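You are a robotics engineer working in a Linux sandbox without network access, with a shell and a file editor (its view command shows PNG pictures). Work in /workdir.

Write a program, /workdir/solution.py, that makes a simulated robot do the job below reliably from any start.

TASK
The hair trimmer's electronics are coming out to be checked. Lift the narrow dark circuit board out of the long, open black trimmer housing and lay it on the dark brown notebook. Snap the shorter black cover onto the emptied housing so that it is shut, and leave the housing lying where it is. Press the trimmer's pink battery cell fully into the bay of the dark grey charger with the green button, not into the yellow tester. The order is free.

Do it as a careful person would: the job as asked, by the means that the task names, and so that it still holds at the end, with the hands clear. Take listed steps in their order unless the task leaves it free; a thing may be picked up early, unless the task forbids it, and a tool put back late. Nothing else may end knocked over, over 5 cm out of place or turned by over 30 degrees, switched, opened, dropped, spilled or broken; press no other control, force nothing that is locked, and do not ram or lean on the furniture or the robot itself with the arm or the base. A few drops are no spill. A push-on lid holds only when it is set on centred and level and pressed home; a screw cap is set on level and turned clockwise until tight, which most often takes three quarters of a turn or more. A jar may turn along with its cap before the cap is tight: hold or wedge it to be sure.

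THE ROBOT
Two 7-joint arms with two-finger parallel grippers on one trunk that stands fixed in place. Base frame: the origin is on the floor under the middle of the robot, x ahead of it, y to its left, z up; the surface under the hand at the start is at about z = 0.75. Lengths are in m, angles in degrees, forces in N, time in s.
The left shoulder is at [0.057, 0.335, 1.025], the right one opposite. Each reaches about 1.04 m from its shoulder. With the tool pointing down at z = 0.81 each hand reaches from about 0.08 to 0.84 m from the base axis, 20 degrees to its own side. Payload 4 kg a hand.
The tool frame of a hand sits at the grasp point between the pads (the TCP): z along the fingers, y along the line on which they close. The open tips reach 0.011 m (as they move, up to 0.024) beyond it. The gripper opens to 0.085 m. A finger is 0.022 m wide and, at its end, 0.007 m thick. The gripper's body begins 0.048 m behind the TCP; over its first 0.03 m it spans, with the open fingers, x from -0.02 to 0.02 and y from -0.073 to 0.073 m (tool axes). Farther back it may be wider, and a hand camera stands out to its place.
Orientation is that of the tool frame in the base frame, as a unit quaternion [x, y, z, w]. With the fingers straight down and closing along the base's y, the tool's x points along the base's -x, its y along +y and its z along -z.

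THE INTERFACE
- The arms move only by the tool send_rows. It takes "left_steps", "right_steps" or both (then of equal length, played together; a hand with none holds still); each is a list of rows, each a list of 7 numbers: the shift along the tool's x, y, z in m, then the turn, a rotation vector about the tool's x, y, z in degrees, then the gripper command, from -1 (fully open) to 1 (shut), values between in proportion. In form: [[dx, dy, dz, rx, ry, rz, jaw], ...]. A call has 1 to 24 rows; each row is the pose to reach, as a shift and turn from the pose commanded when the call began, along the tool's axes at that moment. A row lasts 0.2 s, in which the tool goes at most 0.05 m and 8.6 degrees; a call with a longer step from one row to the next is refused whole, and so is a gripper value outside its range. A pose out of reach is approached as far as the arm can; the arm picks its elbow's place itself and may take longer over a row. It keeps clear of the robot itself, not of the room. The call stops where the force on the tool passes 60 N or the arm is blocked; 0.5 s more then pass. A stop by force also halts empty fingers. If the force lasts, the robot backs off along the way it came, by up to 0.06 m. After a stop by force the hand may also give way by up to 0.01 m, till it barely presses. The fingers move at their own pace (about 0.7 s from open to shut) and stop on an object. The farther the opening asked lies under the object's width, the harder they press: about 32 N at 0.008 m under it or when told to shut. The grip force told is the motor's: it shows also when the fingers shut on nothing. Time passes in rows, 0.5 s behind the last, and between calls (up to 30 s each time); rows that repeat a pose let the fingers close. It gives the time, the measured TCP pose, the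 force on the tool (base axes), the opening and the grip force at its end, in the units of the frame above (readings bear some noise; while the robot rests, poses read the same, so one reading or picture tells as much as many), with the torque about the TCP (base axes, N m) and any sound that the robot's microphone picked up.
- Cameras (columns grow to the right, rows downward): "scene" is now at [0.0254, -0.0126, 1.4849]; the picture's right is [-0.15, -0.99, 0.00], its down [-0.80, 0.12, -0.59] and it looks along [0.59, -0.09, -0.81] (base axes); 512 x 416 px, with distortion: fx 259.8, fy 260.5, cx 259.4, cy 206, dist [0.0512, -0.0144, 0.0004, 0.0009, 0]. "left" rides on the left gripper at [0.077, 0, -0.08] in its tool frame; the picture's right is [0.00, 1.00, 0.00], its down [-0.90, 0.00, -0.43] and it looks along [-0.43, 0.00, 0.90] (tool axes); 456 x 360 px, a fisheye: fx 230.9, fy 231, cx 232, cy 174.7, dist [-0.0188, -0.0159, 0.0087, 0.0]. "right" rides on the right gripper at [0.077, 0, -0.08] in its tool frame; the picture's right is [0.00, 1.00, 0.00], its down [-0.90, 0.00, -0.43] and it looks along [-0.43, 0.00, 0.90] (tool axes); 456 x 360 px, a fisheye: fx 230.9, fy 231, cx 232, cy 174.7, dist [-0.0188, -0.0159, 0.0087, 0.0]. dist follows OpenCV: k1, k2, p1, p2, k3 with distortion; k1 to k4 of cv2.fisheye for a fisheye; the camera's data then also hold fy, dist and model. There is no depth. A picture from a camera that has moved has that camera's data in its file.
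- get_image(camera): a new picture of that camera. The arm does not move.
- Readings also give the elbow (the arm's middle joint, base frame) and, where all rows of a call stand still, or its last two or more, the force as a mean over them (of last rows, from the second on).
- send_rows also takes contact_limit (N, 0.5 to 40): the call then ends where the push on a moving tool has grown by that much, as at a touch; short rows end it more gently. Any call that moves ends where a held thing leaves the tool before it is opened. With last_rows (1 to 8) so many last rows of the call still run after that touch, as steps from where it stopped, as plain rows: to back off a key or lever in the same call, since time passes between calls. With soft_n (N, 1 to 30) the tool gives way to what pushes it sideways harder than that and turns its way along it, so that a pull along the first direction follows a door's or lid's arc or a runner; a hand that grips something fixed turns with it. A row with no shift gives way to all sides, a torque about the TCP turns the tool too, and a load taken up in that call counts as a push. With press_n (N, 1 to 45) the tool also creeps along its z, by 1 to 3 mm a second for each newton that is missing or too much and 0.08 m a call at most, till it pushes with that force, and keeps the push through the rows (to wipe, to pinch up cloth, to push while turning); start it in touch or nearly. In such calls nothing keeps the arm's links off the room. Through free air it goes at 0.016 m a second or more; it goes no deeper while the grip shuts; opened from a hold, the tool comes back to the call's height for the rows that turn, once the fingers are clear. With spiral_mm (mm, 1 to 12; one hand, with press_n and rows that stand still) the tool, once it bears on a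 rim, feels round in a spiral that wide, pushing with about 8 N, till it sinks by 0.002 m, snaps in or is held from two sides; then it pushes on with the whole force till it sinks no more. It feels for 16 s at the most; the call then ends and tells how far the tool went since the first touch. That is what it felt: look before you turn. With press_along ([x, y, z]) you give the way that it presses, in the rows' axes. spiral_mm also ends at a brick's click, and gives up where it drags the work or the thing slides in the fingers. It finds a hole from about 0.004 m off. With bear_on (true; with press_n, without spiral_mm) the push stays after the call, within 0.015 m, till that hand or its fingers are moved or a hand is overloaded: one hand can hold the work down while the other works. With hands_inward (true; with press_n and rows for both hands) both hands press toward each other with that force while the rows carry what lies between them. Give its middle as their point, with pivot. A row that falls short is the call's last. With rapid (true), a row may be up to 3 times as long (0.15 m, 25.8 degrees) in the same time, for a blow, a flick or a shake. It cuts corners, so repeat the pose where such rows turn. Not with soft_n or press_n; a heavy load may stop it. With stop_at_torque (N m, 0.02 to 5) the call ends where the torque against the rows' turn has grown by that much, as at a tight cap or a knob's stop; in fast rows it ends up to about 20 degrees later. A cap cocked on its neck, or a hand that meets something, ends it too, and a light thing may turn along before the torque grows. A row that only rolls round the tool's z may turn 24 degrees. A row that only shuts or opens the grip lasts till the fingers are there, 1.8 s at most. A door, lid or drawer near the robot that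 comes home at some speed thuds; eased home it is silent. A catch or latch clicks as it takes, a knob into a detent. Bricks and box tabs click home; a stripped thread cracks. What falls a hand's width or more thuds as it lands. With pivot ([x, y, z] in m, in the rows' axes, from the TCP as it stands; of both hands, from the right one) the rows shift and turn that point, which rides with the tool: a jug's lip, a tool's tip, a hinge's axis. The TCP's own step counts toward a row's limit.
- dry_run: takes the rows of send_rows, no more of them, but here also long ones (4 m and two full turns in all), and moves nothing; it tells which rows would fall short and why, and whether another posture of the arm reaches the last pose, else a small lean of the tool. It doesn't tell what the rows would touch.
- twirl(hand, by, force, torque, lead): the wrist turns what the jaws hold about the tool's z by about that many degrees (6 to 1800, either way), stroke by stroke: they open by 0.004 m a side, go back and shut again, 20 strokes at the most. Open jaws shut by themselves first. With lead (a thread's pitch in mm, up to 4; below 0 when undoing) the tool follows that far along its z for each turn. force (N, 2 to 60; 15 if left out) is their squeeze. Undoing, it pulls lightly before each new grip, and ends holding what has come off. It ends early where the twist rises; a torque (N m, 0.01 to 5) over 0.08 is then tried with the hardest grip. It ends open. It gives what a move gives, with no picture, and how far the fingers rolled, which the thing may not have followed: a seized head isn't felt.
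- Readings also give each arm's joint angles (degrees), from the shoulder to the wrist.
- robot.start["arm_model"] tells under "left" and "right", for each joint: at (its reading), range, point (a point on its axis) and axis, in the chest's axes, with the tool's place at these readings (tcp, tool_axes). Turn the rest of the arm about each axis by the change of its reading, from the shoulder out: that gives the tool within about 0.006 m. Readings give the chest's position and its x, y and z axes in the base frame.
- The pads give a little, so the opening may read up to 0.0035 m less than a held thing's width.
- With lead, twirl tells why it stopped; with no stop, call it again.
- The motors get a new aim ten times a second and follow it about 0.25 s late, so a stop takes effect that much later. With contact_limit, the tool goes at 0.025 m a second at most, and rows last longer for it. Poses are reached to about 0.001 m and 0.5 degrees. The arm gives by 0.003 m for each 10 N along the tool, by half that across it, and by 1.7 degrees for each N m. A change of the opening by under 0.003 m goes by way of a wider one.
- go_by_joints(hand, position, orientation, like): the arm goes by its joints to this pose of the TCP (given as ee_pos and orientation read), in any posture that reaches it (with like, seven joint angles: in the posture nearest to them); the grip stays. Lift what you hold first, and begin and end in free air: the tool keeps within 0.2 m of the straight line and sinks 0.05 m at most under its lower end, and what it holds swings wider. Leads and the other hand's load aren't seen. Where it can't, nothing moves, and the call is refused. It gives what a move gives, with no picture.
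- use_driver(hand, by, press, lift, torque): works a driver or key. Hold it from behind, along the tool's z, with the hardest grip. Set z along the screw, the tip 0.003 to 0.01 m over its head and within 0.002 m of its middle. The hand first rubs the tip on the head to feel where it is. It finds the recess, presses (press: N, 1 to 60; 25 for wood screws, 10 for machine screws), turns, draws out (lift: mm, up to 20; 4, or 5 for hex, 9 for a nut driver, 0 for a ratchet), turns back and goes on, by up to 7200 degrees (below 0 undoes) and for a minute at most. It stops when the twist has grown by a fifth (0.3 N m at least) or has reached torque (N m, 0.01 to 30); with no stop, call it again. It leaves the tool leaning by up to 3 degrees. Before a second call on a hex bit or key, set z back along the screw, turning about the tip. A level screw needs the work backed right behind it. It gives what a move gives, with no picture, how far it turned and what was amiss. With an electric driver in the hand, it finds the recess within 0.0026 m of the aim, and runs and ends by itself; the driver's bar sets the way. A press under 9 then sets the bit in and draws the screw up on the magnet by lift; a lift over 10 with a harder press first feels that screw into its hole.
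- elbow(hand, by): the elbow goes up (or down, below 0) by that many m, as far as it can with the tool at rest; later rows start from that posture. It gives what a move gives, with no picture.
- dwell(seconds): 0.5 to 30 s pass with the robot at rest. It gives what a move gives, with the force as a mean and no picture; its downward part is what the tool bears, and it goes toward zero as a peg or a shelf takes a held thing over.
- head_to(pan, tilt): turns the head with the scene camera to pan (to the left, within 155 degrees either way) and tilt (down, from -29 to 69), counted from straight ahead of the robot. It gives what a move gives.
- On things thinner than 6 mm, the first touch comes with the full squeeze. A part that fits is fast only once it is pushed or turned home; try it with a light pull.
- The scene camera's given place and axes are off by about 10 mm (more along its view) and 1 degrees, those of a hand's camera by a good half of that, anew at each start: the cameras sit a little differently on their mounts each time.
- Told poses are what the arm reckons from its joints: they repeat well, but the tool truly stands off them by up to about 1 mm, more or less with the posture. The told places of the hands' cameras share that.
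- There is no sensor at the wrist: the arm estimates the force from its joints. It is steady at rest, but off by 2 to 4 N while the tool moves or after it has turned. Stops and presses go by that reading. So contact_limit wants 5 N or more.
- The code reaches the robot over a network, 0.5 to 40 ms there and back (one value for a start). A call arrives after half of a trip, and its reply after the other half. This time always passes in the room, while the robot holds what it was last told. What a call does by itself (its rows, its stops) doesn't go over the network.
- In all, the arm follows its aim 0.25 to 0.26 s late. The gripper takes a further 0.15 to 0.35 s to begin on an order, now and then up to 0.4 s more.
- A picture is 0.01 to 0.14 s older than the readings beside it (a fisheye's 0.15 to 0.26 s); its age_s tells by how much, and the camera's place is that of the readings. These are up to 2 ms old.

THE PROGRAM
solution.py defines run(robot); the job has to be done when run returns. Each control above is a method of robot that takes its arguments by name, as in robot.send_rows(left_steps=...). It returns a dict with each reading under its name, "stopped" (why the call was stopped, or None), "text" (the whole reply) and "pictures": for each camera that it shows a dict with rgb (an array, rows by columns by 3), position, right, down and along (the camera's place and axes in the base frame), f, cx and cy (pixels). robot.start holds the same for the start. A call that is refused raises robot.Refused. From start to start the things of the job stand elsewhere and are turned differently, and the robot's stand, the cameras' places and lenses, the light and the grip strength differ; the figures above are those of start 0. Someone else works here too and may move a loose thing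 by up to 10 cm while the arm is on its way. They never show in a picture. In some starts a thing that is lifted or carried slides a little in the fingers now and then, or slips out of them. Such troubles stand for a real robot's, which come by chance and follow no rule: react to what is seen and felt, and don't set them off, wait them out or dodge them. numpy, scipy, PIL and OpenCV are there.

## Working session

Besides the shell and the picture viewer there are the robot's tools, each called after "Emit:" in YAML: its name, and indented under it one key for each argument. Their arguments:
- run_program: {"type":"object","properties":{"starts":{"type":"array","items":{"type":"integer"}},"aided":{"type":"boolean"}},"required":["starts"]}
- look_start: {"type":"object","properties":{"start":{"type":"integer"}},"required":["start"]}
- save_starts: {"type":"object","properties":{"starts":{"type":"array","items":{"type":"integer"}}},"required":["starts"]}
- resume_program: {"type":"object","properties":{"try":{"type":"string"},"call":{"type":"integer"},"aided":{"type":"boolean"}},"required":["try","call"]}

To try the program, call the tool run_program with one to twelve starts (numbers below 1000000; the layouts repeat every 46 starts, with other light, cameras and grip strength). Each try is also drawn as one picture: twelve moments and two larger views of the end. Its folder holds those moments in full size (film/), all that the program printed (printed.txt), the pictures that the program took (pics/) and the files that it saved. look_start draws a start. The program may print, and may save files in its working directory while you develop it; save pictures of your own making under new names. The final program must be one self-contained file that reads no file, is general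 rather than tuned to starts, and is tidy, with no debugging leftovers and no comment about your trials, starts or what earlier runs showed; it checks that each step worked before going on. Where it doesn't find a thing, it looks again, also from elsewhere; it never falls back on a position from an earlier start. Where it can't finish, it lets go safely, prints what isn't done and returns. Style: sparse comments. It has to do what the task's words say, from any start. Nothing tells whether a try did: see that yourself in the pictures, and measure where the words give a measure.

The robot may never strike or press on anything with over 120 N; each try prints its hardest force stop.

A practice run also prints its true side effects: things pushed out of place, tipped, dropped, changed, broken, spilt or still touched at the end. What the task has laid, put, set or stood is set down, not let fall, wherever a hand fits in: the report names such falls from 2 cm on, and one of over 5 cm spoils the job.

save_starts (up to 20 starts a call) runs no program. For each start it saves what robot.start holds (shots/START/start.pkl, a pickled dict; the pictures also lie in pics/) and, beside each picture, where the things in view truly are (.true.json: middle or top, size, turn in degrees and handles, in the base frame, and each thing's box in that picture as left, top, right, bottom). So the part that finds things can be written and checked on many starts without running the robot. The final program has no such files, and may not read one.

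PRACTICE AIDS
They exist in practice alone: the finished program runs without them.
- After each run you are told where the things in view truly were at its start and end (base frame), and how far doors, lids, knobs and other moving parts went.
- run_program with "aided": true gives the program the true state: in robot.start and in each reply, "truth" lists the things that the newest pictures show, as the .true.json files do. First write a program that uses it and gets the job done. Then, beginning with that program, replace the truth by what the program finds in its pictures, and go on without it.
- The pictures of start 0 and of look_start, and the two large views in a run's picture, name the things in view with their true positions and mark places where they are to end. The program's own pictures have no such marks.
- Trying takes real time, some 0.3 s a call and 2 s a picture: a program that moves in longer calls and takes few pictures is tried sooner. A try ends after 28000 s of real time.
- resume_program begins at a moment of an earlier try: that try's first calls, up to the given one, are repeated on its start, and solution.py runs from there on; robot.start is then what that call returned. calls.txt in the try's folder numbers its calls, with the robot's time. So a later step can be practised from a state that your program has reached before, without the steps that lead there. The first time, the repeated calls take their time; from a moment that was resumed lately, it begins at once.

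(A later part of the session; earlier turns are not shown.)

Emit:
run_program:
  starts: [0]
  aided: true

```text
start 0: the program ran to its end; ended at 33 s after 29 calls; force stops 0; side effects: none; picture: runs/005_start0/film.png
truly, at the start (base frame, m): circuit board middle [0.37, 0.022, 0.76], turned 90.0 degrees; dark notebook middle [0.391, -0.351, 0.755], turned 134.0 degrees; trimmer housing middle [0.37, 0.001, 0.757], turned 90.0 degrees; battery cell middle [0.386, 0.233, 0.757], turned -93.0 degrees; cell charger bay top [0.601, 0.378, 0.774], turned 18.0 degrees; contact cleaner nozzle middle [0.584, -0.366, 0.964], slid to -0.0 (shut 0.0, open 0.003); charger button middle [0.581, 0.341, 0.775], slid to -0.0 (shut 0.0, open 0.001); contact cleaner can middle [0.584, -0.358, 0.853], turned 90.0 degrees; computer mouse middle [0.585, -0.2, 0.772], turned 174.0 degrees; cell charger cord middle [0.538, 0.401, 0.763]; cell charger middle [0.606, 0.362, 0.768], turned 18.0 degrees; cell charger plug middle [0.575, 0.477, 0.806], turned 0.0 degrees; flux tin lid middle [0.584, -0.098, 0.768], turned 90.0 degrees; stubby screwdriver middle [0.518, -0.26, 0.766], turned 95.0 degrees; flux brush middle [0.518, -0.103, 0.754], turned -92.0 degrees; flux tin middle [0.584, -0.098, 0.761], turned 90.0 degrees
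truly, at the end (base frame, m): circuit board middle [0.37, 0.022, 0.76], turned 90.0 degrees; dark notebook middle [0.391, -0.351, 0.755], turned 134.0 degrees; trimmer housing middle [0.37, 0.001, 0.757], turned 90.0 degrees; battery cell middle [0.386, 0.233, 0.757], turned -93.0 degrees; cell charger bay top [0.601, 0.378, 0.774], turned 18.0 degrees; cell charger spring contact middle [0.58, 0.371, 0.78], slid to -0.0006 (shut -0.001, open 0.002); cell charger middle [0.606, 0.362, 0.768], turned 18.0 degrees; charger button middle [0.581, 0.341, 0.775], slid to -0.0 (shut 0.0, open 0.001); cell charger cord middle [0.538, 0.401, 0.763]; cell charger plug middle [0.575, 0.477, 0.806], turned 0.0 degrees; microfibre cloth middle [0.807, 0.402, 0.753], its own corners [[0.918, 0.302, 0.753], [0.91, 0.506, 0.753], [0.704, 0.498, 0.753], [0.712, 0.294, 0.754]], 100% lying open; contact cleaner nozzle middle [0.584, -0.366, 0.964], slid to -0.0 (shut 0.0, open 0.003); cell tester middle [0.675, 0.115, 0.764], turned -90.0 degrees; contact cleaner can middle [0.584, -0.358, 0.853], turned 90.0 degrees; notebook cover middle [0.391, -0.351, 0.761], turned to -0.0 degrees (shut 0.0, open 178.0); trimmer cover middle [0.32, 0.151, 0.758], turned 90.0 degrees
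truly, parts that move: contact cleaner nozzle slides from 0 (shut) to 3 (open) mm: -0 at the start, -0 to -0 on the way, -0 at the end; charger button slides from 0 (shut) to 1 (open) mm: -0 at the start, -0 to -0 on the way, -0 at the end; notebook cover turns from 0 (shut) to 178 (open) degrees: -0 at the start, -0 to -0 on the way, -0 at the end; trimmer power button slides from 0 (shut) to 1 (open) mm: -0 at the start, -0 to -0 on the way, -0 at the end; circuit board spring contact slides from -1 (shut) to 2 (open) mm: -0.6 at the start, -0.6 to -0.6 on the way, -0.6 at the end; motor spring clip slides from -1 (shut) to 1 (open) mm: -0.6 at the start, -0.6 to -0.6 on the way, -0.6 at the end; circuit board button slides from 0 (shut) to 0 (open) mm: -0 at the start, -0 to -0 on the way, -0 at the end; cell charger spring contact slides from -1 (shut) to 2 (open) mm: -0.6 at the start, -0.6 to -0.6 on the way, -0.6 at the end
 -73.6, 90.1, 14.5, 85.5, 175.6]
right_elbow: [0.0871, -0.4312, 1.433]
right joints allow a turn about the tool's z of: [360.0, -50.0]
chest position: [0.0, 0.0001, 1.0247]
chest axes: [[1.0, 0.0, 0.0], [0.0, 1.0, 0.0], [0.0, 0.0, 1.0]]
head pan, tilt: [-8.8, 53.6]
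dict_keys(['stopped', 'text', 'time', 'left_ee_pos', 'left_orientation', 'left_force', 'left_ft_torque', 'left_grip_width', 'left_grip_force', 'left_joint angles', 'left_elbow', 'right_ee_pos', 'right_orientation', 'right_force', 'right_ft_torque', 'right_grip_width', 'right_grip_force', 'right_joint angles', 'right_elbow', "right joints allow a turn about the tool's z of", 'chest position', 'chest axes', 'head pan, tilt', 'truth', 'pictures']) dict_keys([])
low [0.40516743 0.001      0.75196595]
hous [0.40516743 0.001      0.8       ] [4.065e-01 5.000e-04 8.013e-01] None [11.7, 63.2, -49.0, 75.0, 25.4, 75.0, 122.4]
low [0.3911  0.001   0.79439]
hous [0.3911 0.001  0.8   ] [0.3899 0.0013 0.7989] None [19.3, 47.0, -40.9, 100.2, 39.8, 48.2, 101.2]
low [ 0.37    -0.0201   0.79439]
hous [ 0.37   -0.0201  0.8   ] [ 0.3702 -0.0207  0.8004] None [14.0, 56.6, -60.4, 99.3, 56.6, 60.2, 174.7]
low [0.3911  0.001   0.79439]
hous [0.3911 0.001  0.8   ] [3.908e-01 5.000e-04 7.998e-01] None [19.8, 46.9, -40.6, 100.0, 39.8, 48.5, 100.9]
low [0.37    0.0221  0.79439]
hous [0.37   0.0221 0.8   ] [0.3706 0.022  0.8001] None [32.6, 38.3, -17.6, 106.4, 17.5, 38.0, 29.4]
low [0.32    0.1721  0.79439]
cover [0.32   0.1721 0.8   ] [0.3195 0.1729 0.7993] None [17.2, 28.0, -17.6, 131.5, 20.9, 22.9, 37.8]
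low [0.35516743 0.151      0.75196595]
cover [0.35516743 0.151      0.8       ] [0.3561 0.1511 0.801 ] None [-9.6, 56.7, -54.7, 101.5, 31.2, 65.6, 123.1]
low [0.3411  0.151   0.79439]
cover [0.3411 0.151  0.8   ] [0.3408 0.1511 0.7991] None [-0.9, 38.4, -46.7, 125.4, 49.1, 36.8, 98.2]
low [0.42116743 0.233      0.75196595]
cell [0.42116743 0.233      0.8       ] [0.4216 0.2321 0.8004] None [-19.3, 60.4, -56.1, 93.2, 36.2, 75.0, 133.1]
bay [0.63535863 0.378      0.86897813] [0.6346 0.3786 0.8671] None [-11.4, 74.4, -49.2, 23.3, 43.8, 115.0, 173.3]
low [0.63616743 0.378      0.76896595]
bay [0.63616743 0.378      0.8       ] [0.6362 0.3778 0.8003] None [-12.5, 78.2, -48.1, 28.1, 43.7, 107.6, 171.5]
bay [0.62106729 0.38452026 0.81139   ] [0.6211 0.3848 0.8119] None [-30.4, 59.1, -51.9, 77.7, 48.0, 65.9, 134.8]
bay [0.60752026 0.35793271 0.81139   ] [0.6123 0.3676 0.8107] None [-35.0, 90.1, -105.6, 80.3, 92.8, 104.9, 175.4]
```

```bash
cd /workdir && ls runs/005_start0 runs/005_start0/*; head -c 2500 runs/005_start0/printed.txt; cat runs/005_start0/calls.txt | head; cat > dev/mont.py <<'E'
import sys,pickle,cv2,numpy as np
def mont(ims,cols,out,scale=1,labels=None):
    h,w=ims[0].shape[:2]; h=int(h*scale); w=int(w*scale)
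    rows=(len(ims)+cols-1)//cols
    W=np.zeros((rows*h,cols*w,3),np.uint8)
    for i,im in enumerate(ims):
        if im.ndim==2: im=np.dstack([im]*3)
        im=cv2.resize(np.clip(im,0,255).astype(np.uint8),(w,h),interpolation=cv2.INTER_CUBIC)
        if labels: cv2.putText(im,str(labels[i]),(3,14),0,0.5,(255,255,0),1)
        W[i//cols*h:(i//cols+1)*h,i%cols*w:(i%cols+1)*w]=im
    cv2.imwrite(out,W[...,::-1])
def gam(im,g=0.6): return (255*(np.clip(im,0,255)/255.)**g).astype(np.uint8)
E
python3 - <<'E'
import sys; sys.path.insert(0,'dev')
from mont import *
S=pickle.load(open('runs/005_start0/shots.pkl','rb'))
mont([gam(S[i]['rgb'][30:300,60:420]) for i in [0,1,2,4]],2,'dev/a.png',2.4)
mont([gam(S[i]['rgb'][30:300,60:420]) for i in [5,6,7,8]],2,'dev/b.png',2.0)
mont([gam(S[i]['rgb'][30:300,60:420]) for i in [9,10,11,12]],2,'dev/c.png',2.4)
E
```

```text
runs/005_start0/calls.txt
runs/005_start0/film.png
runs/005_start0/printed.txt
runs/005_start0/shots.pkl
runs/005_start0/solution.py

runs/005_start0:
calls.txt
film
film.png
pics
printed.txt
shots.pkl
solution.py

runs/005_start0/film:
00_0s.png
01_6s.png
02_6s.png
03_11s.png
04_11s.png
05_18s.png
06_18s.png
07_23s.png
08_23s.png
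09_29s.png
10_29s.png
11_33s.png

runs/005_start0/pics:
000_left.json
000_left.png
000_right.json
000_right.png
000_scene.json
000_scene.png
005_left.json
005_left.png
007_left.json
007_left.png
010_left.json
010_left.png
012_left.json
012_left.png
015_left.json
015_left.png
017_left.json
017_left.png
019_left.json
019_left.png
022_left.json
022_left.png
024_left.json
024_left.png
027_left.json
027_left.png
030_left.json
030_left.png
032_left.json
032_left.png
034_left.json
034_left.png
[{"name": "circuit board", "centre": [0.37, 0.022, 0.76], "size": [0.084, 0.024, 0.016], "yaw": 90.0, "tilt": 0, "foot_top_z": [0.752, 0.768]}, {"name": "dark notebook", "centre": [0.391, -0.351, 0.755], "size": [0.105, 0.148, 0.01], "yaw": 134.0, "tilt": 0, "foot_top_z": [0.75, 0.76]}, {"name": "trimmer housing", "centre": [0.37, 0.001, 0.757], "size": [0.132, 0.035, 0.014], "yaw": 90.0, "tilt": 0, "foot_top_z": [0.75, 0.764]}, {"name": "battery cell", "centre": [0.386, 0.233, 0.757], "size": [0.044, 0.014, 0.014], "yaw": -93.0, "tilt": 0, "foot_top_z": [0.75, 0.764]}, {"name": "cell charger 
time: 2.2
left_ee_pos: [0.5201, 0.3017, 1.0108]
left_orientation: [-0.001, 1.0, 0.0, 0.0]
left_force: [0.1, -0.7, 0.2]
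left_ft_torque: [0.07, -0.03, -0.09]
left_grip_width: 0.0851
left_grip_force: 0.1
left_joint angles: [-30.6, 33.3, -57.5, 83.5, 28.1, 78.6, 151.8]
left_elbow: [0.2512, 0.4521, 1.38]
right_ee_pos: [0.3996, -0.4, 1.1008]
right_orientation: [0.0, 1.0, 0.001, 0.002]
right_force: [0.5, 1.1, -1.5]
right_ft_torque: [-0.09, 0.18, 0.0]
right_grip_width: 0.0851
right_grip_force: 0.1
right_joint angles: [-69.8, 15.1, -73.6, 90.1, 14.5, 85.5, 175.6]
right_elbow: [0.0871, -0.4312, 1.433]
right joints allow a turn about the tool's z of: [360.0, -50.0]
chest position: [0.0, 0.0001, 1.0247]
chest axes: [[1.0, 0.0, 0.0], [0.0, 1.0, 0.0], [0.0, 0.0, 1.0]]
head pan, tilt: [-8.8, 53.6]
dict_keys(['stopped', 'text', 'time', 'left_ee_pos', 'left_orientation', 'left_force', 'left_ft_torque', 'left_grip_width', 'left_grip_force', 'left_joint angles', 'left_elbow', 'right_ee_pos', 'right_orientation', 'right_force', 'right_ft_torque', 'right_grip_width', 'right_grip_force', 'right_joint angles', 'right_elbow', "right joints allow a turn about the tool's z of", 'chest position', 'chest axes', 'head pan, tilt', 'truth', 'pictures']) dict_keys([])
low [0.40516743 0.001      0.75196595]
hous [0.40516743 0.001      0.8       ] [4.065e-01 5.000e-04 8.013e-01] None [11.7, 63.2, -49.0, 75.0, 25.4, 75.0, 122.4]
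low [0.3911  0.001   0.79439]
hous [0.3911 0.001  0.8   ] [0.3899 0.0013 0.7989] None [19.3, 47.0, -40.9, 100.2, 39.8, 48.2, 101.2]
low [ 0.37    -0.0201   0.79439]
hous [ 0.37   -0.0201  0.8   ] [ 0.3702 -0.0207  0.8004] None [14.0, 56.6, -60.4, 99.3, 56.6, 60.2, 174.7]
low [0.3911  0.001   0.79439]
hous [0.3911 0.001  0.8   ] [3.908e-01 5.000e-04 7.998e-01] None [19.8, 46.9, -40.6, 100.0, 39.8, 48.5, 100.9]
low [0.37    0.0221  0.79439]
hous [0.37   0.0221 0.8   ] [0.3706 0.1 2.2 s send_rows
2 4.2 s send_rows
3 6.3 s send_rows
4 6.3 s get_image
5 8.4 s send_rows
6 8.4 s get_image
7 11.4 s send_rows
8 11.4 s get_image
9 14.5 s send_rows
10 14.5 s get_image
```

View /workdir/dev/a.png

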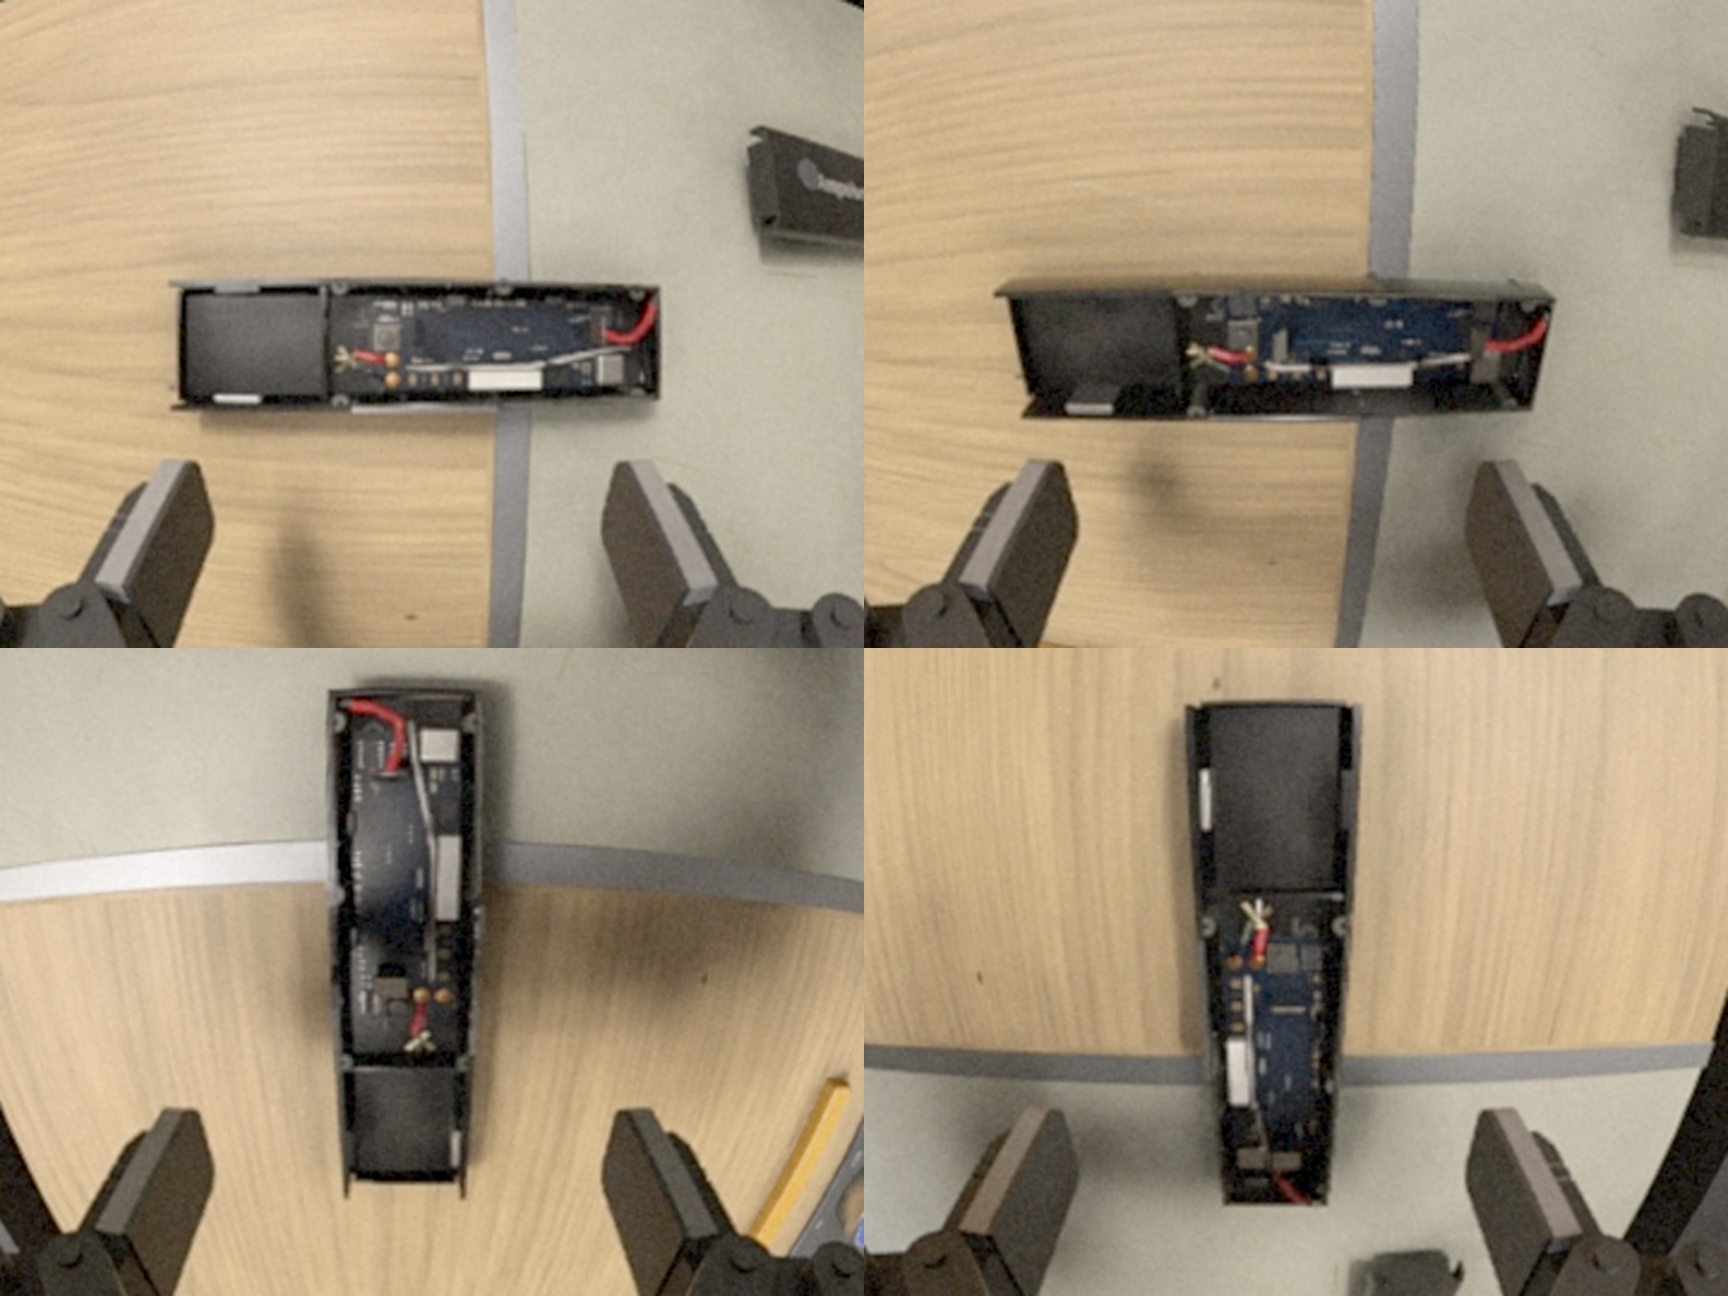

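View /workdir/dev/b.png

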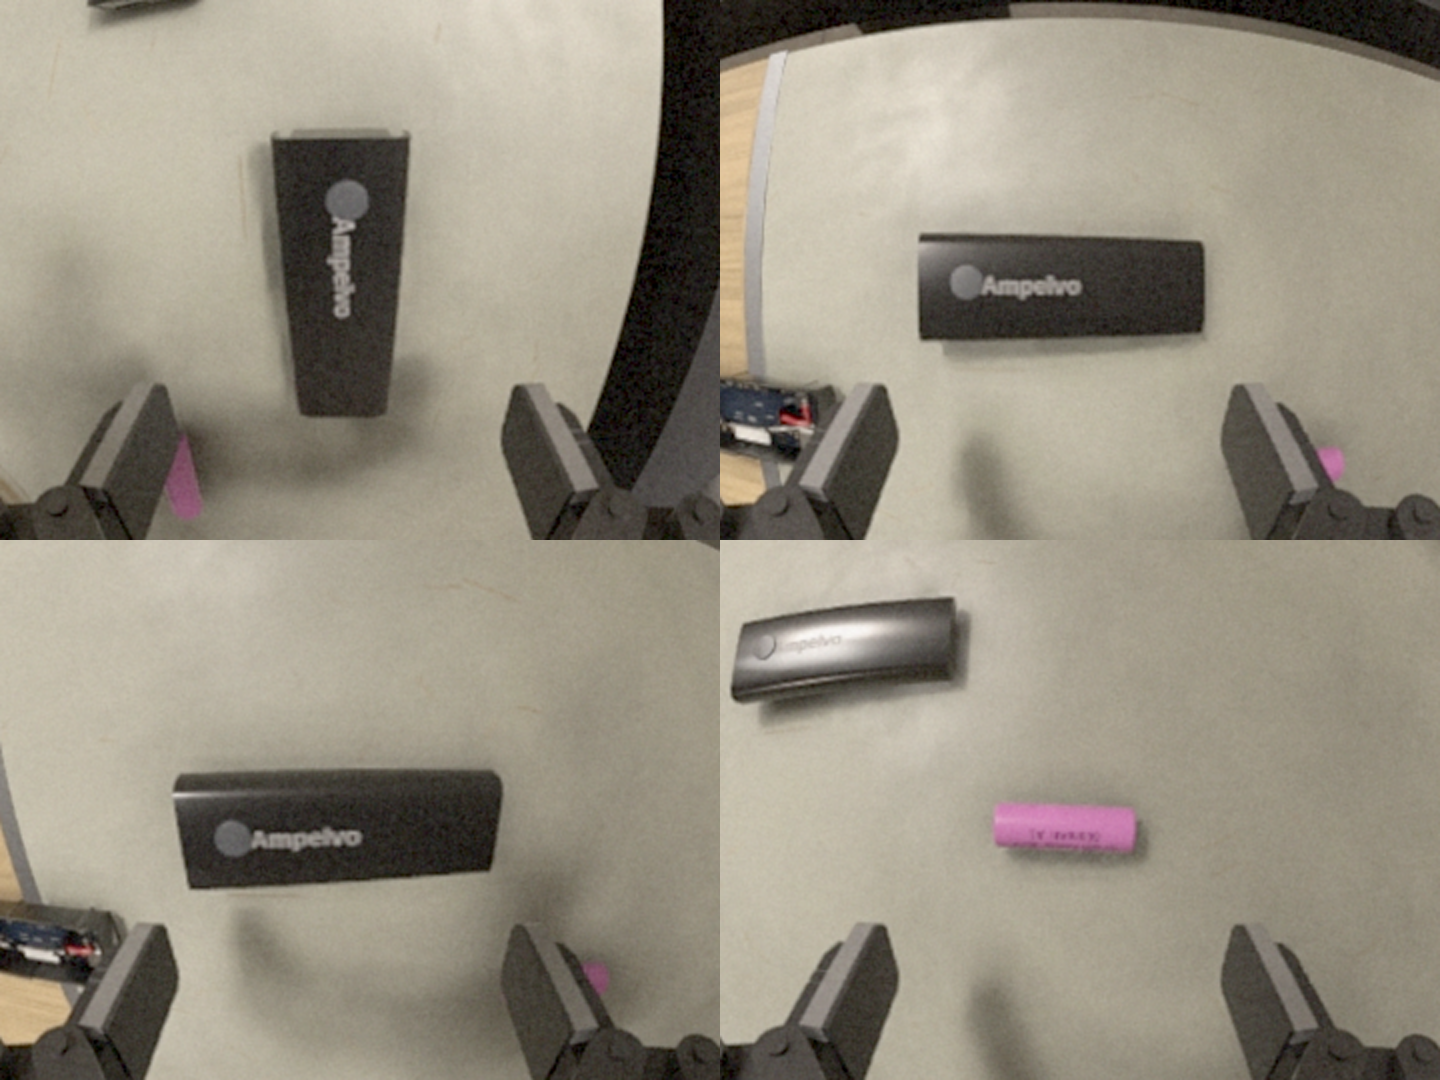

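View /workdir/dev/c.png

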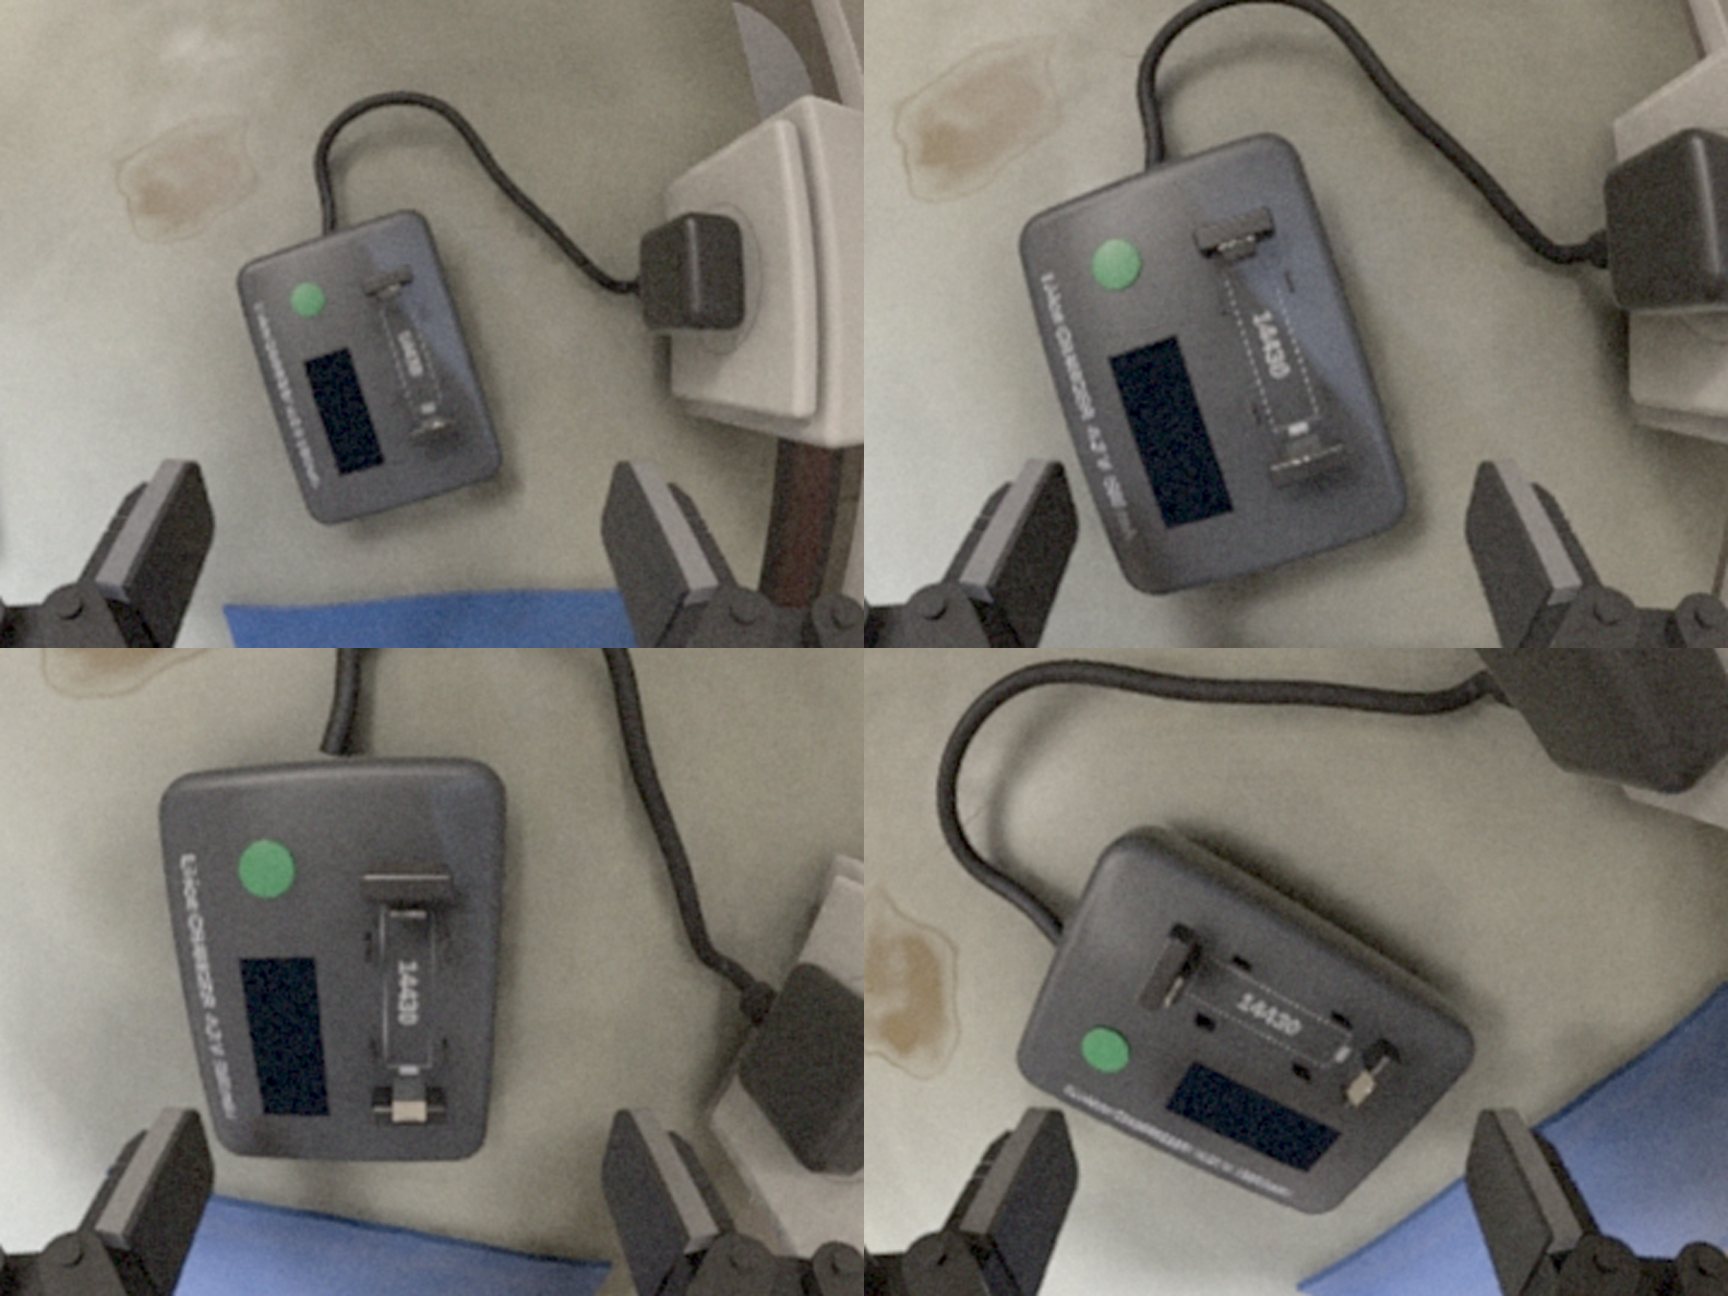

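```bash
cd /workdir && cat > dev/base.py <<'E'
import numpy as np, cv2, pickle, json
from scipy.spatial.transform import Rotation as Rot

def down(yaw, pitch=0.0):
    return Rot.from_euler('z', yaw, degrees=True).as_matrix() @ np.diag([-1.0, 1.0, -1.0]) @ Rot.from_euler('y', pitch, degrees=True).as_matrix()

class Arm:
    def __init__(s, robot, name):
        s.robot, s.name = robot, name
        s.jaw = -1.0
        s.read(robot.start)
        s.cp, s.cR = s.p.copy(), s.R.copy()
    def read(s, r):
        s.r = r
        s.p = np.array(r[s.name + '_ee_pos'], float)
        s.R = Rot.from_quat(r[s.name + '_orientation']).as_matrix()
        s.width = r[s.name + '_grip_width']
        s.force = np.array(r[s.name + '_force'], float)
        s.q = r[s.name + '_joint angles']
    def send(s, rows, **kw):
        r = s.robot.send_rows(**{s.name + '_steps': [list(map(float, x)) for x in rows]}, **kw)
        s.read(r)
        s.cp = s.cp + s.cR @ np.array(rows[-1][:3]); s.cR = s.cR @ Rot.from_rotvec(rows[-1][3:6], degrees=True).as_matrix()
        if r['stopped'] or 'press_n' in kw or np.linalg.norm(s.cp - s.p) > 0.01:
            s.cp, s.cR = s.p.copy(), s.R.copy()
        return r
    def move(s, p, R=None, jaw=None, step=0.04, turn=8.0, hold=1, **kw):
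        R = s.cR if R is None else R
        if jaw is not None: s.jaw = jaw
        for _ in range(6):
            d = s.cR.T @ (np.array(p) - s.cp)
            w = Rot.from_matrix(s.cR.T @ R).as_rotvec(degrees=True)
            n = max(1, int(np.ceil(max(np.linalg.norm(d) / step, np.linalg.norm(w) / turn))))
            r = s.send([[*(d * min(i, n) / n), *(w * min(i, n) / n), s.jaw] for i in range(1, min(n + hold, 24) + 1)], **kw)
            if n <= 24 or r['stopped']: break
        return r
    def exact(s, p, R=None, n=3):
        R = s.cR if R is None else R
        for _ in range(n):
            e = np.array(p) - s.p; dR = R @ s.R.T
            if np.linalg.norm(e) < 0.00025 and np.linalg.norm(Rot.from_matrix(dR).as_rotvec(degrees=True)) < 0.2: break
            s.move(s.cp + e, dR @ s.cR, step=0.01)
    def grip(s, width, n=1):
        s.jaw = float(np.clip(1 - 2 * width / 0.085, -1, 1))
        return s.send([[0]*6 + [s.jaw]] * n)
    def log(s, tag=''):
        print(tag, 't', s.r['time'], 'p', s.p.round(4).tolist(), 'cmd-p', ((s.cp - s.p) * 1000).round(1).tolist(), 'dR', Rot.from_matrix(s.cR @ s.R.T).as_rotvec(degrees=True).round(2).tolist(), 'F', s.force.tolist(), 'w', s.width, s.r[s.name + '_grip_force'], s.r['stopped'] or '', *[l for l in s.r['text'].split('\n') if l.split(':')[0] not in KEYS])
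KEYS = {'time', 'chest position', 'chest axes', 'head pan, tilt', 'pictures', 'truth'} | {h + k for h in ('left', 'right') for k in ('_ee_pos', '_orientation', '_force', '_ft_torque', '_grip_width', '_grip_force', '_joint angles', '_elbow', " joints allow a turn about the tool's z of")}

SH = []
def snap(robot, arm, tag):
    r = robot.get_image(camera=arm.name)
    arm.read(r)
    pic = dict(r['pictures'][arm.name]); pic['tag'] = tag; pic['hand'] = arm.name
    pic['p'] = arm.p.copy(); pic['R'] = arm.R.copy(); pic['truth'] = r.get('truth'); pic['width'] = arm.width; pic['q'] = arm.q
    SH.append(pic)
    pickle.dump(SH, open('shots.pkl', 'wb'))
    return pic
def truth(r, name):
    for x in r['truth']:
        if x['name'] == name: return x
def look(robot, A, tag, T, yaw, pitch, alpha, ztip, dmin=0.04):
    R = down(yaw, pitch)
    a = np.radians(25.5 - alpha)
    ray = R @ np.array([-np.sin(a), 0, np.cos(a)])
    d = dmin
    while True:
        p = np.array(T) - d * ray - R @ np.array([0.077, 0, -0.08])
        low = min((p + R @ np.array(x))[2] for x in ([0.011, 0, 0.011], [-0.011, 0, 0.011], [0.1, 0, -0.075], [-0.04,0,-0.05], [0.04,0,-0.05]))
        if low > ztip: break
        d += 0.001
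    A.move(p, R, hold=2); A.log(f'{tag} {yaw} {pitch} d={d:.3f} q7={A.q[6]}')
    return snap(robot, A, tag)
E
cat > dev/e2.py <<'E'
def run(robot):
    L = Arm(robot, 'left')
    H = np.array(truth(robot.start, 'trimmer housing')['centre']) + [0, 0.015, 0.003]
    C = H + [-0.05, 0.135, 0]
    B = np.array(truth(robot.start, 'cell charger bay')['top'])
    cell = np.array(truth(robot.start, 'battery cell')['centre'])
    Rr = Arm(robot, 'right')
    r = Rr.move([0.4, -0.45, 1.1])
    L.move([0.42, 0.1, 0.92], down(0))
    for yaw in (0, 45, 90, 135, 180, 225, 270):
        for pitch, alpha in ((0, 25), (-25, 20), (-40, 5)) if yaw < 200 else ((10, 25), (0, 25), (-15, 20)):
            look(robot, L, 'hous', H, yaw, pitch, alpha, 0.78)
        L.move(L.cp + [0, 0, 0.01], down(yaw))
    for yaw in (270, 225, 180, 135, 90, 45, 0):
        for pitch, alpha in ((0, 25), (-30, 5)) if yaw < 200 else ((0, 25), (-15, 5)):
            look(robot, L, 'cover', C, yaw, pitch, alpha, 0.78)
        L.move(L.cp + [0, 0, 0.01], down(yaw))
    for yaw in (0, 90, 180, 270):
        look(robot, L, 'cell', cell, yaw, -15, 5, 0.78)
        L.move(L.cp + [0, 0, 0.01], down(yaw))
    L.move(L.p + [0, 0, 0.1])
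    for yaw in (288, 243, 198, 153, 108, 63, 18):
        L.move([B[0], B[1], 0.9], down(yaw))
        for pitch, alpha in ((0, 25), (-20, 5)):
            look(robot, L, 'bay', B, yaw, pitch, alpha, 0.80 if yaw in (288, 108, 18) else 0.83)
E
cat dev/base.py dev/e2.py > solution.py; python3 -c "
import json
for s in (0,):
  for c in ['scene','left']:
    print([t['name'] for t in json.load(open(f'shots/{s}/pics/000_{c}.true.json'))['things']])"
```

```text
['circuit board', 'dark notebook', 'trimmer housing', 'battery cell', 'cell charger bay', 'contact cleaner nozzle', 'charger button', 'contact cleaner can', 'computer mouse', 'cell charger cord', 'cell charger', 'cell charger plug', 'flux tin lid', 'stubby screwdriver', 'flux brush', 'flux tin']
['circuit board', 'dark notebook', 'trimmer housing', 'battery cell', 'cell charger bay', 'contact cleaner nozzle', 'charger button', 'contact cleaner can', 'computer mouse', 'cell charger cord', 'cell charger', 'cell charger plug', 'flux tin lid', 'stubby screwdriver', 'flux brush', 'flux tin']
```

Emit:
run_program:
  starts: [0]
  aided: true

```text
start 0: the program crashed; ended at 6 s after 4 calls; force stops 0; side effects: none; picture: runs/006_start0/film.png
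truly, at the start (base frame, m): circuit board middle [0.37, 0.022, 0.76], turned 90.0 degrees; dark notebook middle [0.391, -0.351, 0.755], turned 134.0 degrees; trimmer housing middle [0.37, 0.001, 0.757], turned 90.0 degrees; battery cell middle [0.386, 0.233, 0.757], turned -93.0 degrees; cell charger bay top [0.601, 0.378, 0.774], turned 18.0 degrees; contact cleaner nozzle middle [0.584, -0.366, 0.964], slid to -0.0 (shut 0.0, open 0.003); charger button middle [0.581, 0.341, 0.775], slid to -0.0 (shut 0.0, open 0.001); contact cleaner can middle [0.584, -0.358, 0.853], turned 90.0 degrees; computer mouse middle [0.585, -0.2, 0.772], turned 174.0 degrees; cell charger cord middle [0.538, 0.401, 0.763]; cell charger middle [0.606, 0.362, 0.768], turned 18.0 degrees; cell charger plug middle [0.575, 0.477, 0.806], turned 0.0 degrees; flux tin lid middle [0.584, -0.098, 0.768], turned 90.0 degrees; stubby screwdriver middle [0.518, -0.26, 0.766], turned 95.0 degrees; flux brush middle [0.518, -0.103, 0.754], turned -92.0 degrees; flux tin middle [0.584, -0.098, 0.761], turned 90.0 degrees
truly, at the end (base frame, m): circuit board middle [0.37, 0.022, 0.76], turned 90.0 degrees; dark notebook middle [0.391, -0.351, 0.755], turned 134.0 degrees; trimmer housing middle [0.37, 0.001, 0.757], turned 90.0 degrees; battery cell middle [0.386, 0.233, 0.757], turned -93.0 degrees; cell charger bay top [0.601, 0.378, 0.774], turned 18.0 degrees; circuit board spring contact middle [0.367, 0.003, 0.759], slid to -0.0006 (shut -0.001, open 0.002); circuit board button middle [0.369, -0.006, 0.756], slid to -0.0 (shut 0.0, open 0.0); motor spring clip middle [0.384, -0.044, 0.758], slid to -0.0006 (shut -0.001, open 0.001); flux brush middle [0.518, -0.103, 0.754], turned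 -92.0 degrees; brass wool pot middle [0.584, -0.018, 0.766], turned 90.0 degrees; trimmer power button middle [0.319, 0.122, 0.761], slid to -0.0 (shut 0.0, open 0.001); flux tin lid middle [0.584, -0.098, 0.768], turned 90.0 degrees; flux tin middle [0.584, -0.098, 0.761], turned 90.0 degrees; trimmer cover middle [0.32, 0.151, 0.758], turned 90.0 degrees; cordless soldering iron middle [0.654, -0.05, 0.784], turned 90.0 degrees; soldering iron stand middle [0.654, -0.078, 0.77], turned 90.0 degrees
truly, parts that move: contact cleaner nozzle slides from 0 (shut) to 3 (open) mm: -0 at the start, -0 to -0 on the way, -0 at the end; charger button slides from 0 (shut) to 1 (open) mm: -0 at the start, -0 to -0 on the way, -0 at the end; notebook cover turns from 0 (shut) to 178 (open) degrees: -0 at the start, -0 to -0 on the way, -0 at the end; trimmer power button slides from 0 (shut) to 1 (open) mm: -0 at the start, -0 to -0 on the way, -0 at the end; circuit board spring contact slides from -1 (shut) to 2 (open) mm: -0.6 at the start, -0.6 to -0.6 on the way, -0.6 at the end; circuit board button slides from 0 (shut) to 0 (open) mm: -0 at the start, -0 to -0 on the way, -0 at the end; motor spring clip slides from -1 (shut) to 1 (open) mm: -0.6 at the start, -0.6 to -0.6 on the way, -0.6 at the end
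hous 0 0 d=0.112 q7=107.2 t 6.4 p [0.4457, 0.0165, 0.7917] cmd-p [0.3, -0.5, 0.3] dR [0.0, 0.0, -0.11] F [-1.9, -0.2, 0.2] w 0.0851 0.1  left_mean force: [-0.72, -0.2, -0.18] right_mean force: [0.1, 0.76, -1.43]
Traceback (most recent call last):
  File "solution.py", line 85, in run
    look(robot, L, 'hous', H, yaw, pitch, alpha, 0.78)
    ~~~~^^^^^^^^^^^^^^^^^^^^^^^^^^^^^^^^^^^^^^^^^^^^^^
  File "solution.py", line 73, in look
    return snap(robot, A, tag)
  File "solution.py", line 53, in snap
    arm.read(r)
    ~~~~~~~~^^^
  File "solution.py", line 15, in read
    s.p = np.array(r[s.name + '_ee_pos'], float)
                   ~^^^^^^^^^^^^^^^^^^^^
KeyError: 'left_ee_pos'
```

```bash
cd /workdir && sed -i '/^    arm.read(r)$/d' dev/base.py && sed -i "s/not in KEYS\])/not in KEYS and 'mean force' not in l])/" dev/base.py && cat dev/base.py dev/e2.py > solution.py
```

```text
(no output)
```

Emit:
run_program:
  starts: [0]
  aided: true

```text
start 0: the program ran to its end; ended at 149 s after 134 calls; force stops 0; side effects: none; picture: runs/007_start0/film.png
truly, at the start (base frame, m): circuit board middle [0.37, 0.022, 0.76], turned 90.0 degrees; dark notebook middle [0.391, -0.351, 0.755], turned 134.0 degrees; trimmer housing middle [0.37, 0.001, 0.757], turned 90.0 degrees; battery cell middle [0.386, 0.233, 0.757], turned -93.0 degrees; cell charger bay top [0.601, 0.378, 0.774], turned 18.0 degrees; contact cleaner nozzle middle [0.584, -0.366, 0.964], slid to -0.0 (shut 0.0, open 0.003); charger button middle [0.581, 0.341, 0.775], slid to -0.0 (shut 0.0, open 0.001); contact cleaner can middle [0.584, -0.358, 0.853], turned 90.0 degrees; computer mouse middle [0.585, -0.2, 0.772], turned 174.0 degrees; cell charger cord middle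 [0.538, 0.401, 0.763]; cell charger middle [0.606, 0.362, 0.768], turned 18.0 degrees; cell charger plug middle [0.575, 0.477, 0.806], turned 0.0 degrees; flux tin lid middle [0.584, -0.098, 0.768], turned 90.0 degrees; stubby screwdriver middle [0.518, -0.26, 0.766], turned 95.0 degrees; flux brush middle [0.518, -0.103, 0.754], turned -92.0 degrees; flux tin middle [0.584, -0.098, 0.761], turned 90.0 degrees
truly, at the end (base frame, m): circuit board middle [0.37, 0.022, 0.76], turned 90.0 degrees; dark notebook middle [0.391, -0.351, 0.755], turned 134.0 degrees; trimmer housing middle [0.37, 0.001, 0.757], turned 90.0 degrees; battery cell middle [0.386, 0.233, 0.757], turned -93.0 degrees; cell charger bay top [0.601, 0.378, 0.774], turned 18.0 degrees; cell charger spring contact middle [0.58, 0.371, 0.78], slid to -0.0006 (shut -0.001, open 0.002); cell charger middle [0.606, 0.362, 0.768], turned 18.0 degrees; charger button middle [0.581, 0.341, 0.775], slid to -0.0 (shut 0.0, open 0.001); cell charger plug middle [0.575, 0.477, 0.806], turned 0.0 degrees; cell charger cord middle [0.538, 0.401, 0.763]; microfibre cloth middle [0.807, 0.402, 0.753], its own corners [[0.918, 0.302, 0.753], [0.91, 0.506, 0.753], [0.704, 0.498, 0.753], [0.712, 0.294, 0.754]], 100% lying open; contact cleaner nozzle middle [0.584, -0.366, 0.964], slid to -0.0 (shut 0.0, open 0.003); cell tester middle [0.675, 0.115, 0.764], turned -90.0 degrees; contact cleaner can middle [0.584, -0.358, 0.853], turned 90.0 degrees; notebook cover middle [0.391, -0.351, 0.761], turned to -0.0 degrees (shut 0.0, open 178.0); stiff cleaning brush middle [0.522, -0.532, 0.754], turned 93.0 degrees
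truly, parts that move: contact cleaner nozzle slides from 0 (shut) to 3 (open) mm: -0 at the start, -0 to -0 on the way, -0 at the end; charger button slides from 0 (shut) to 1 (open) mm: -0 at the start, -0 to -0 on the way, -0 at the end; notebook cover turns from 0 (shut) to 178 (open) degrees: -0 at the start, -0 to -0 on the way, -0 at the end; trimmer power button slides from 0 (shut) to 1 (open) mm: -0 at the start, -0 to -0 on the way, -0 at the end; circuit board spring contact slides from -1 (shut) to 2 (open) mm: -0.6 at the start, -0.6 to -0.6 on the way, -0.6 at the end; circuit board button slides from 0 (shut) to 0 (open) mm: -0 at the start, -0 to -0 on the way, -0 at the end; motor spring clip slides from -1 (shut) to 1 (open) mm: -0.6 at the start, -0.6 to -0.6 on the way, -0.6 at the end; soldering iron button slides from 0 (shut) to 1 (open) mm: -0 at the start, -0 to -0 on the way, -0 at the end
.4, -0.1, 3.6] dR [-0.11, -2.83, -0.01] F [-0.8, -0.7, -0.2] w 0.0851 0.1 
cell 90 -15 d=0.116 q7=31.5 t 99.3 p [0.3904, 0.2604, 0.7925] cmd-p [-4.4, 0.3, 1.6] dR [0.05, -2.79, 0.12] F [-1.5, -1.7, 1.4] w 0.0851 0.1 
cell 180 -15 d=0.116 q7=-16.5 t 103.8 p [0.3633, 0.2331, 0.7934] cmd-p [-5.0, -0.1, 0.7] dR [0.23, -2.83, -0.03] F [-2.0, -2.3, -0.2] w 0.0851 0.1 
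cell 270 -15 d=0.116 q7=-67.3 t 108.4 p [0.3908, 0.2052, 0.7923] cmd-p [-4.8, 0.1, 1.8] dR [-0.21, -2.93, 0.06] F [-1.2, -1.5, 0.2] w 0.0851 0.0 
bay 288 0 d=0.118 q7=-93.8 t 114.6 p [0.6245, 0.3051, 0.812] cmd-p [-0.0, 0.6, -0.0] dR [-0.09, 0.07, 0.34] F [-1.9, -0.9, 1.0] w 0.0851 0.0 
bay 288 -20 d=0.117 q7=-68.9 t 116.2 p [0.6088, 0.3546, 0.8146] cmd-p [-0.5, 0.8, -0.5] dR [-0.31, 0.04, 0.23] F [-1.1, -2.2, 0.0] w 0.0851 0.1 
bay 243 0 d=0.148 q7=-56.3 t 120.0 p [0.5663, 0.3095, 0.8418] cmd-p [0.3, 1.0, 0.2] dR [-0.16, 0.04, -0.09] F [-1.3, -1.9, 0.2] w 0.0851 0.1 
bay 243 -20 d=0.157 q7=-40.2 t 121.6 p [0.6023, 0.3798, 0.8453] cmd-p [-0.3, 0.2, -0.8] dR [-0.08, 0.28, 0.36] F [-2.2, -3.5, 1.0] w 0.0851 0.2 
bay 198 0 d=0.148 q7=-13.7 t 125.3 p [0.5292, 0.3544, 0.8417] cmd-p [-0.2, 0.2, 0.3] dR [-0.24, 0.08, 0.28] F [-0.2, -1.6, 0.5] w 0.0851 0.1 
bay 198 -20 d=0.157 q7=-9.6 t 127.1 p [0.6038, 0.3781, 0.8448] cmd-p [-0.7, 0.6, -0.3] dR [-0.32, 0.13, 0.4] F [-2.9, -2.9, 0.0] w 0.0851 0.1 
bay 153 0 d=0.148 q7=30.7 t 130.8 p [0.5338, 0.4116, 0.8422] cmd-p [-0.3, 0.8, -0.2] dR [-0.0, -0.0, 0.18] F [-1.0, -2.0, 0.6] w 0.0851 0.1 
bay 153 -20 d=0.157 q7=26.2 t 132.5 p [0.6029, 0.3762, 0.8445] cmd-p [0.1, 0.8, 0.0] dR [-0.13, 0.14, 0.03] F [-3.7, -2.6, 0.7] w 0.0851 0.2 
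bay 108 0 d=0.118 q7=76.5 t 136.3 p [0.5778, 0.449, 0.812] cmd-p [-0.3, 1.3, -0.0] dR [-0.13, -0.19, 0.34] F [-0.6, -2.5, -0.9] w 0.0851 0.0 
bay 108 -20 d=0.117 q7=56.8 t 137.9 p [0.5939, 0.3998, 0.814] cmd-p [-0.2, 0.8, 0.1] dR [0.02, 0.2, 0.03] F [-2.8, -1.9, 0.9] w 0.0851 0.1 
bay 63 0 d=0.148 q7=116.0 t 141.6 p [0.6357, 0.4451, 0.8417] cmd-p [-0.3, 0.4, 0.3] dR [-0.06, 0.1, 0.23] F [-2.4, -0.9, 1.1] w 0.0851 0.1 
bay 63 -20 d=0.157 q7=87.7 t 143.2 p [0.6002, 0.3755, 0.8448] cmd-p [-0.2, 0.5, -0.3] dR [0.08, 0.04, -0.01] F [-1.2, -1.7, 0.5] w 0.0851 0.0 
bay 18 0 d=0.118 q7=152.9 t 147.0 p [0.6736, 0.4006, 0.8118] cmd-p [-0.3, 0.9, 0.2] dR [0.1, 0.13, 0.05] F [-0.9, -1.2, 0.2] w 0.0851 0.0 
bay 18 -20 d=0.117 q7=123.2 t 148.7 p [0.6237, 0.3844, 0.8144] cmd-p [-0.1, 0.9, -0.3] dR [-0.1, -0.08, 0.11] F [0.3, -1.2, 0.5] w 0.0851 0.0
```

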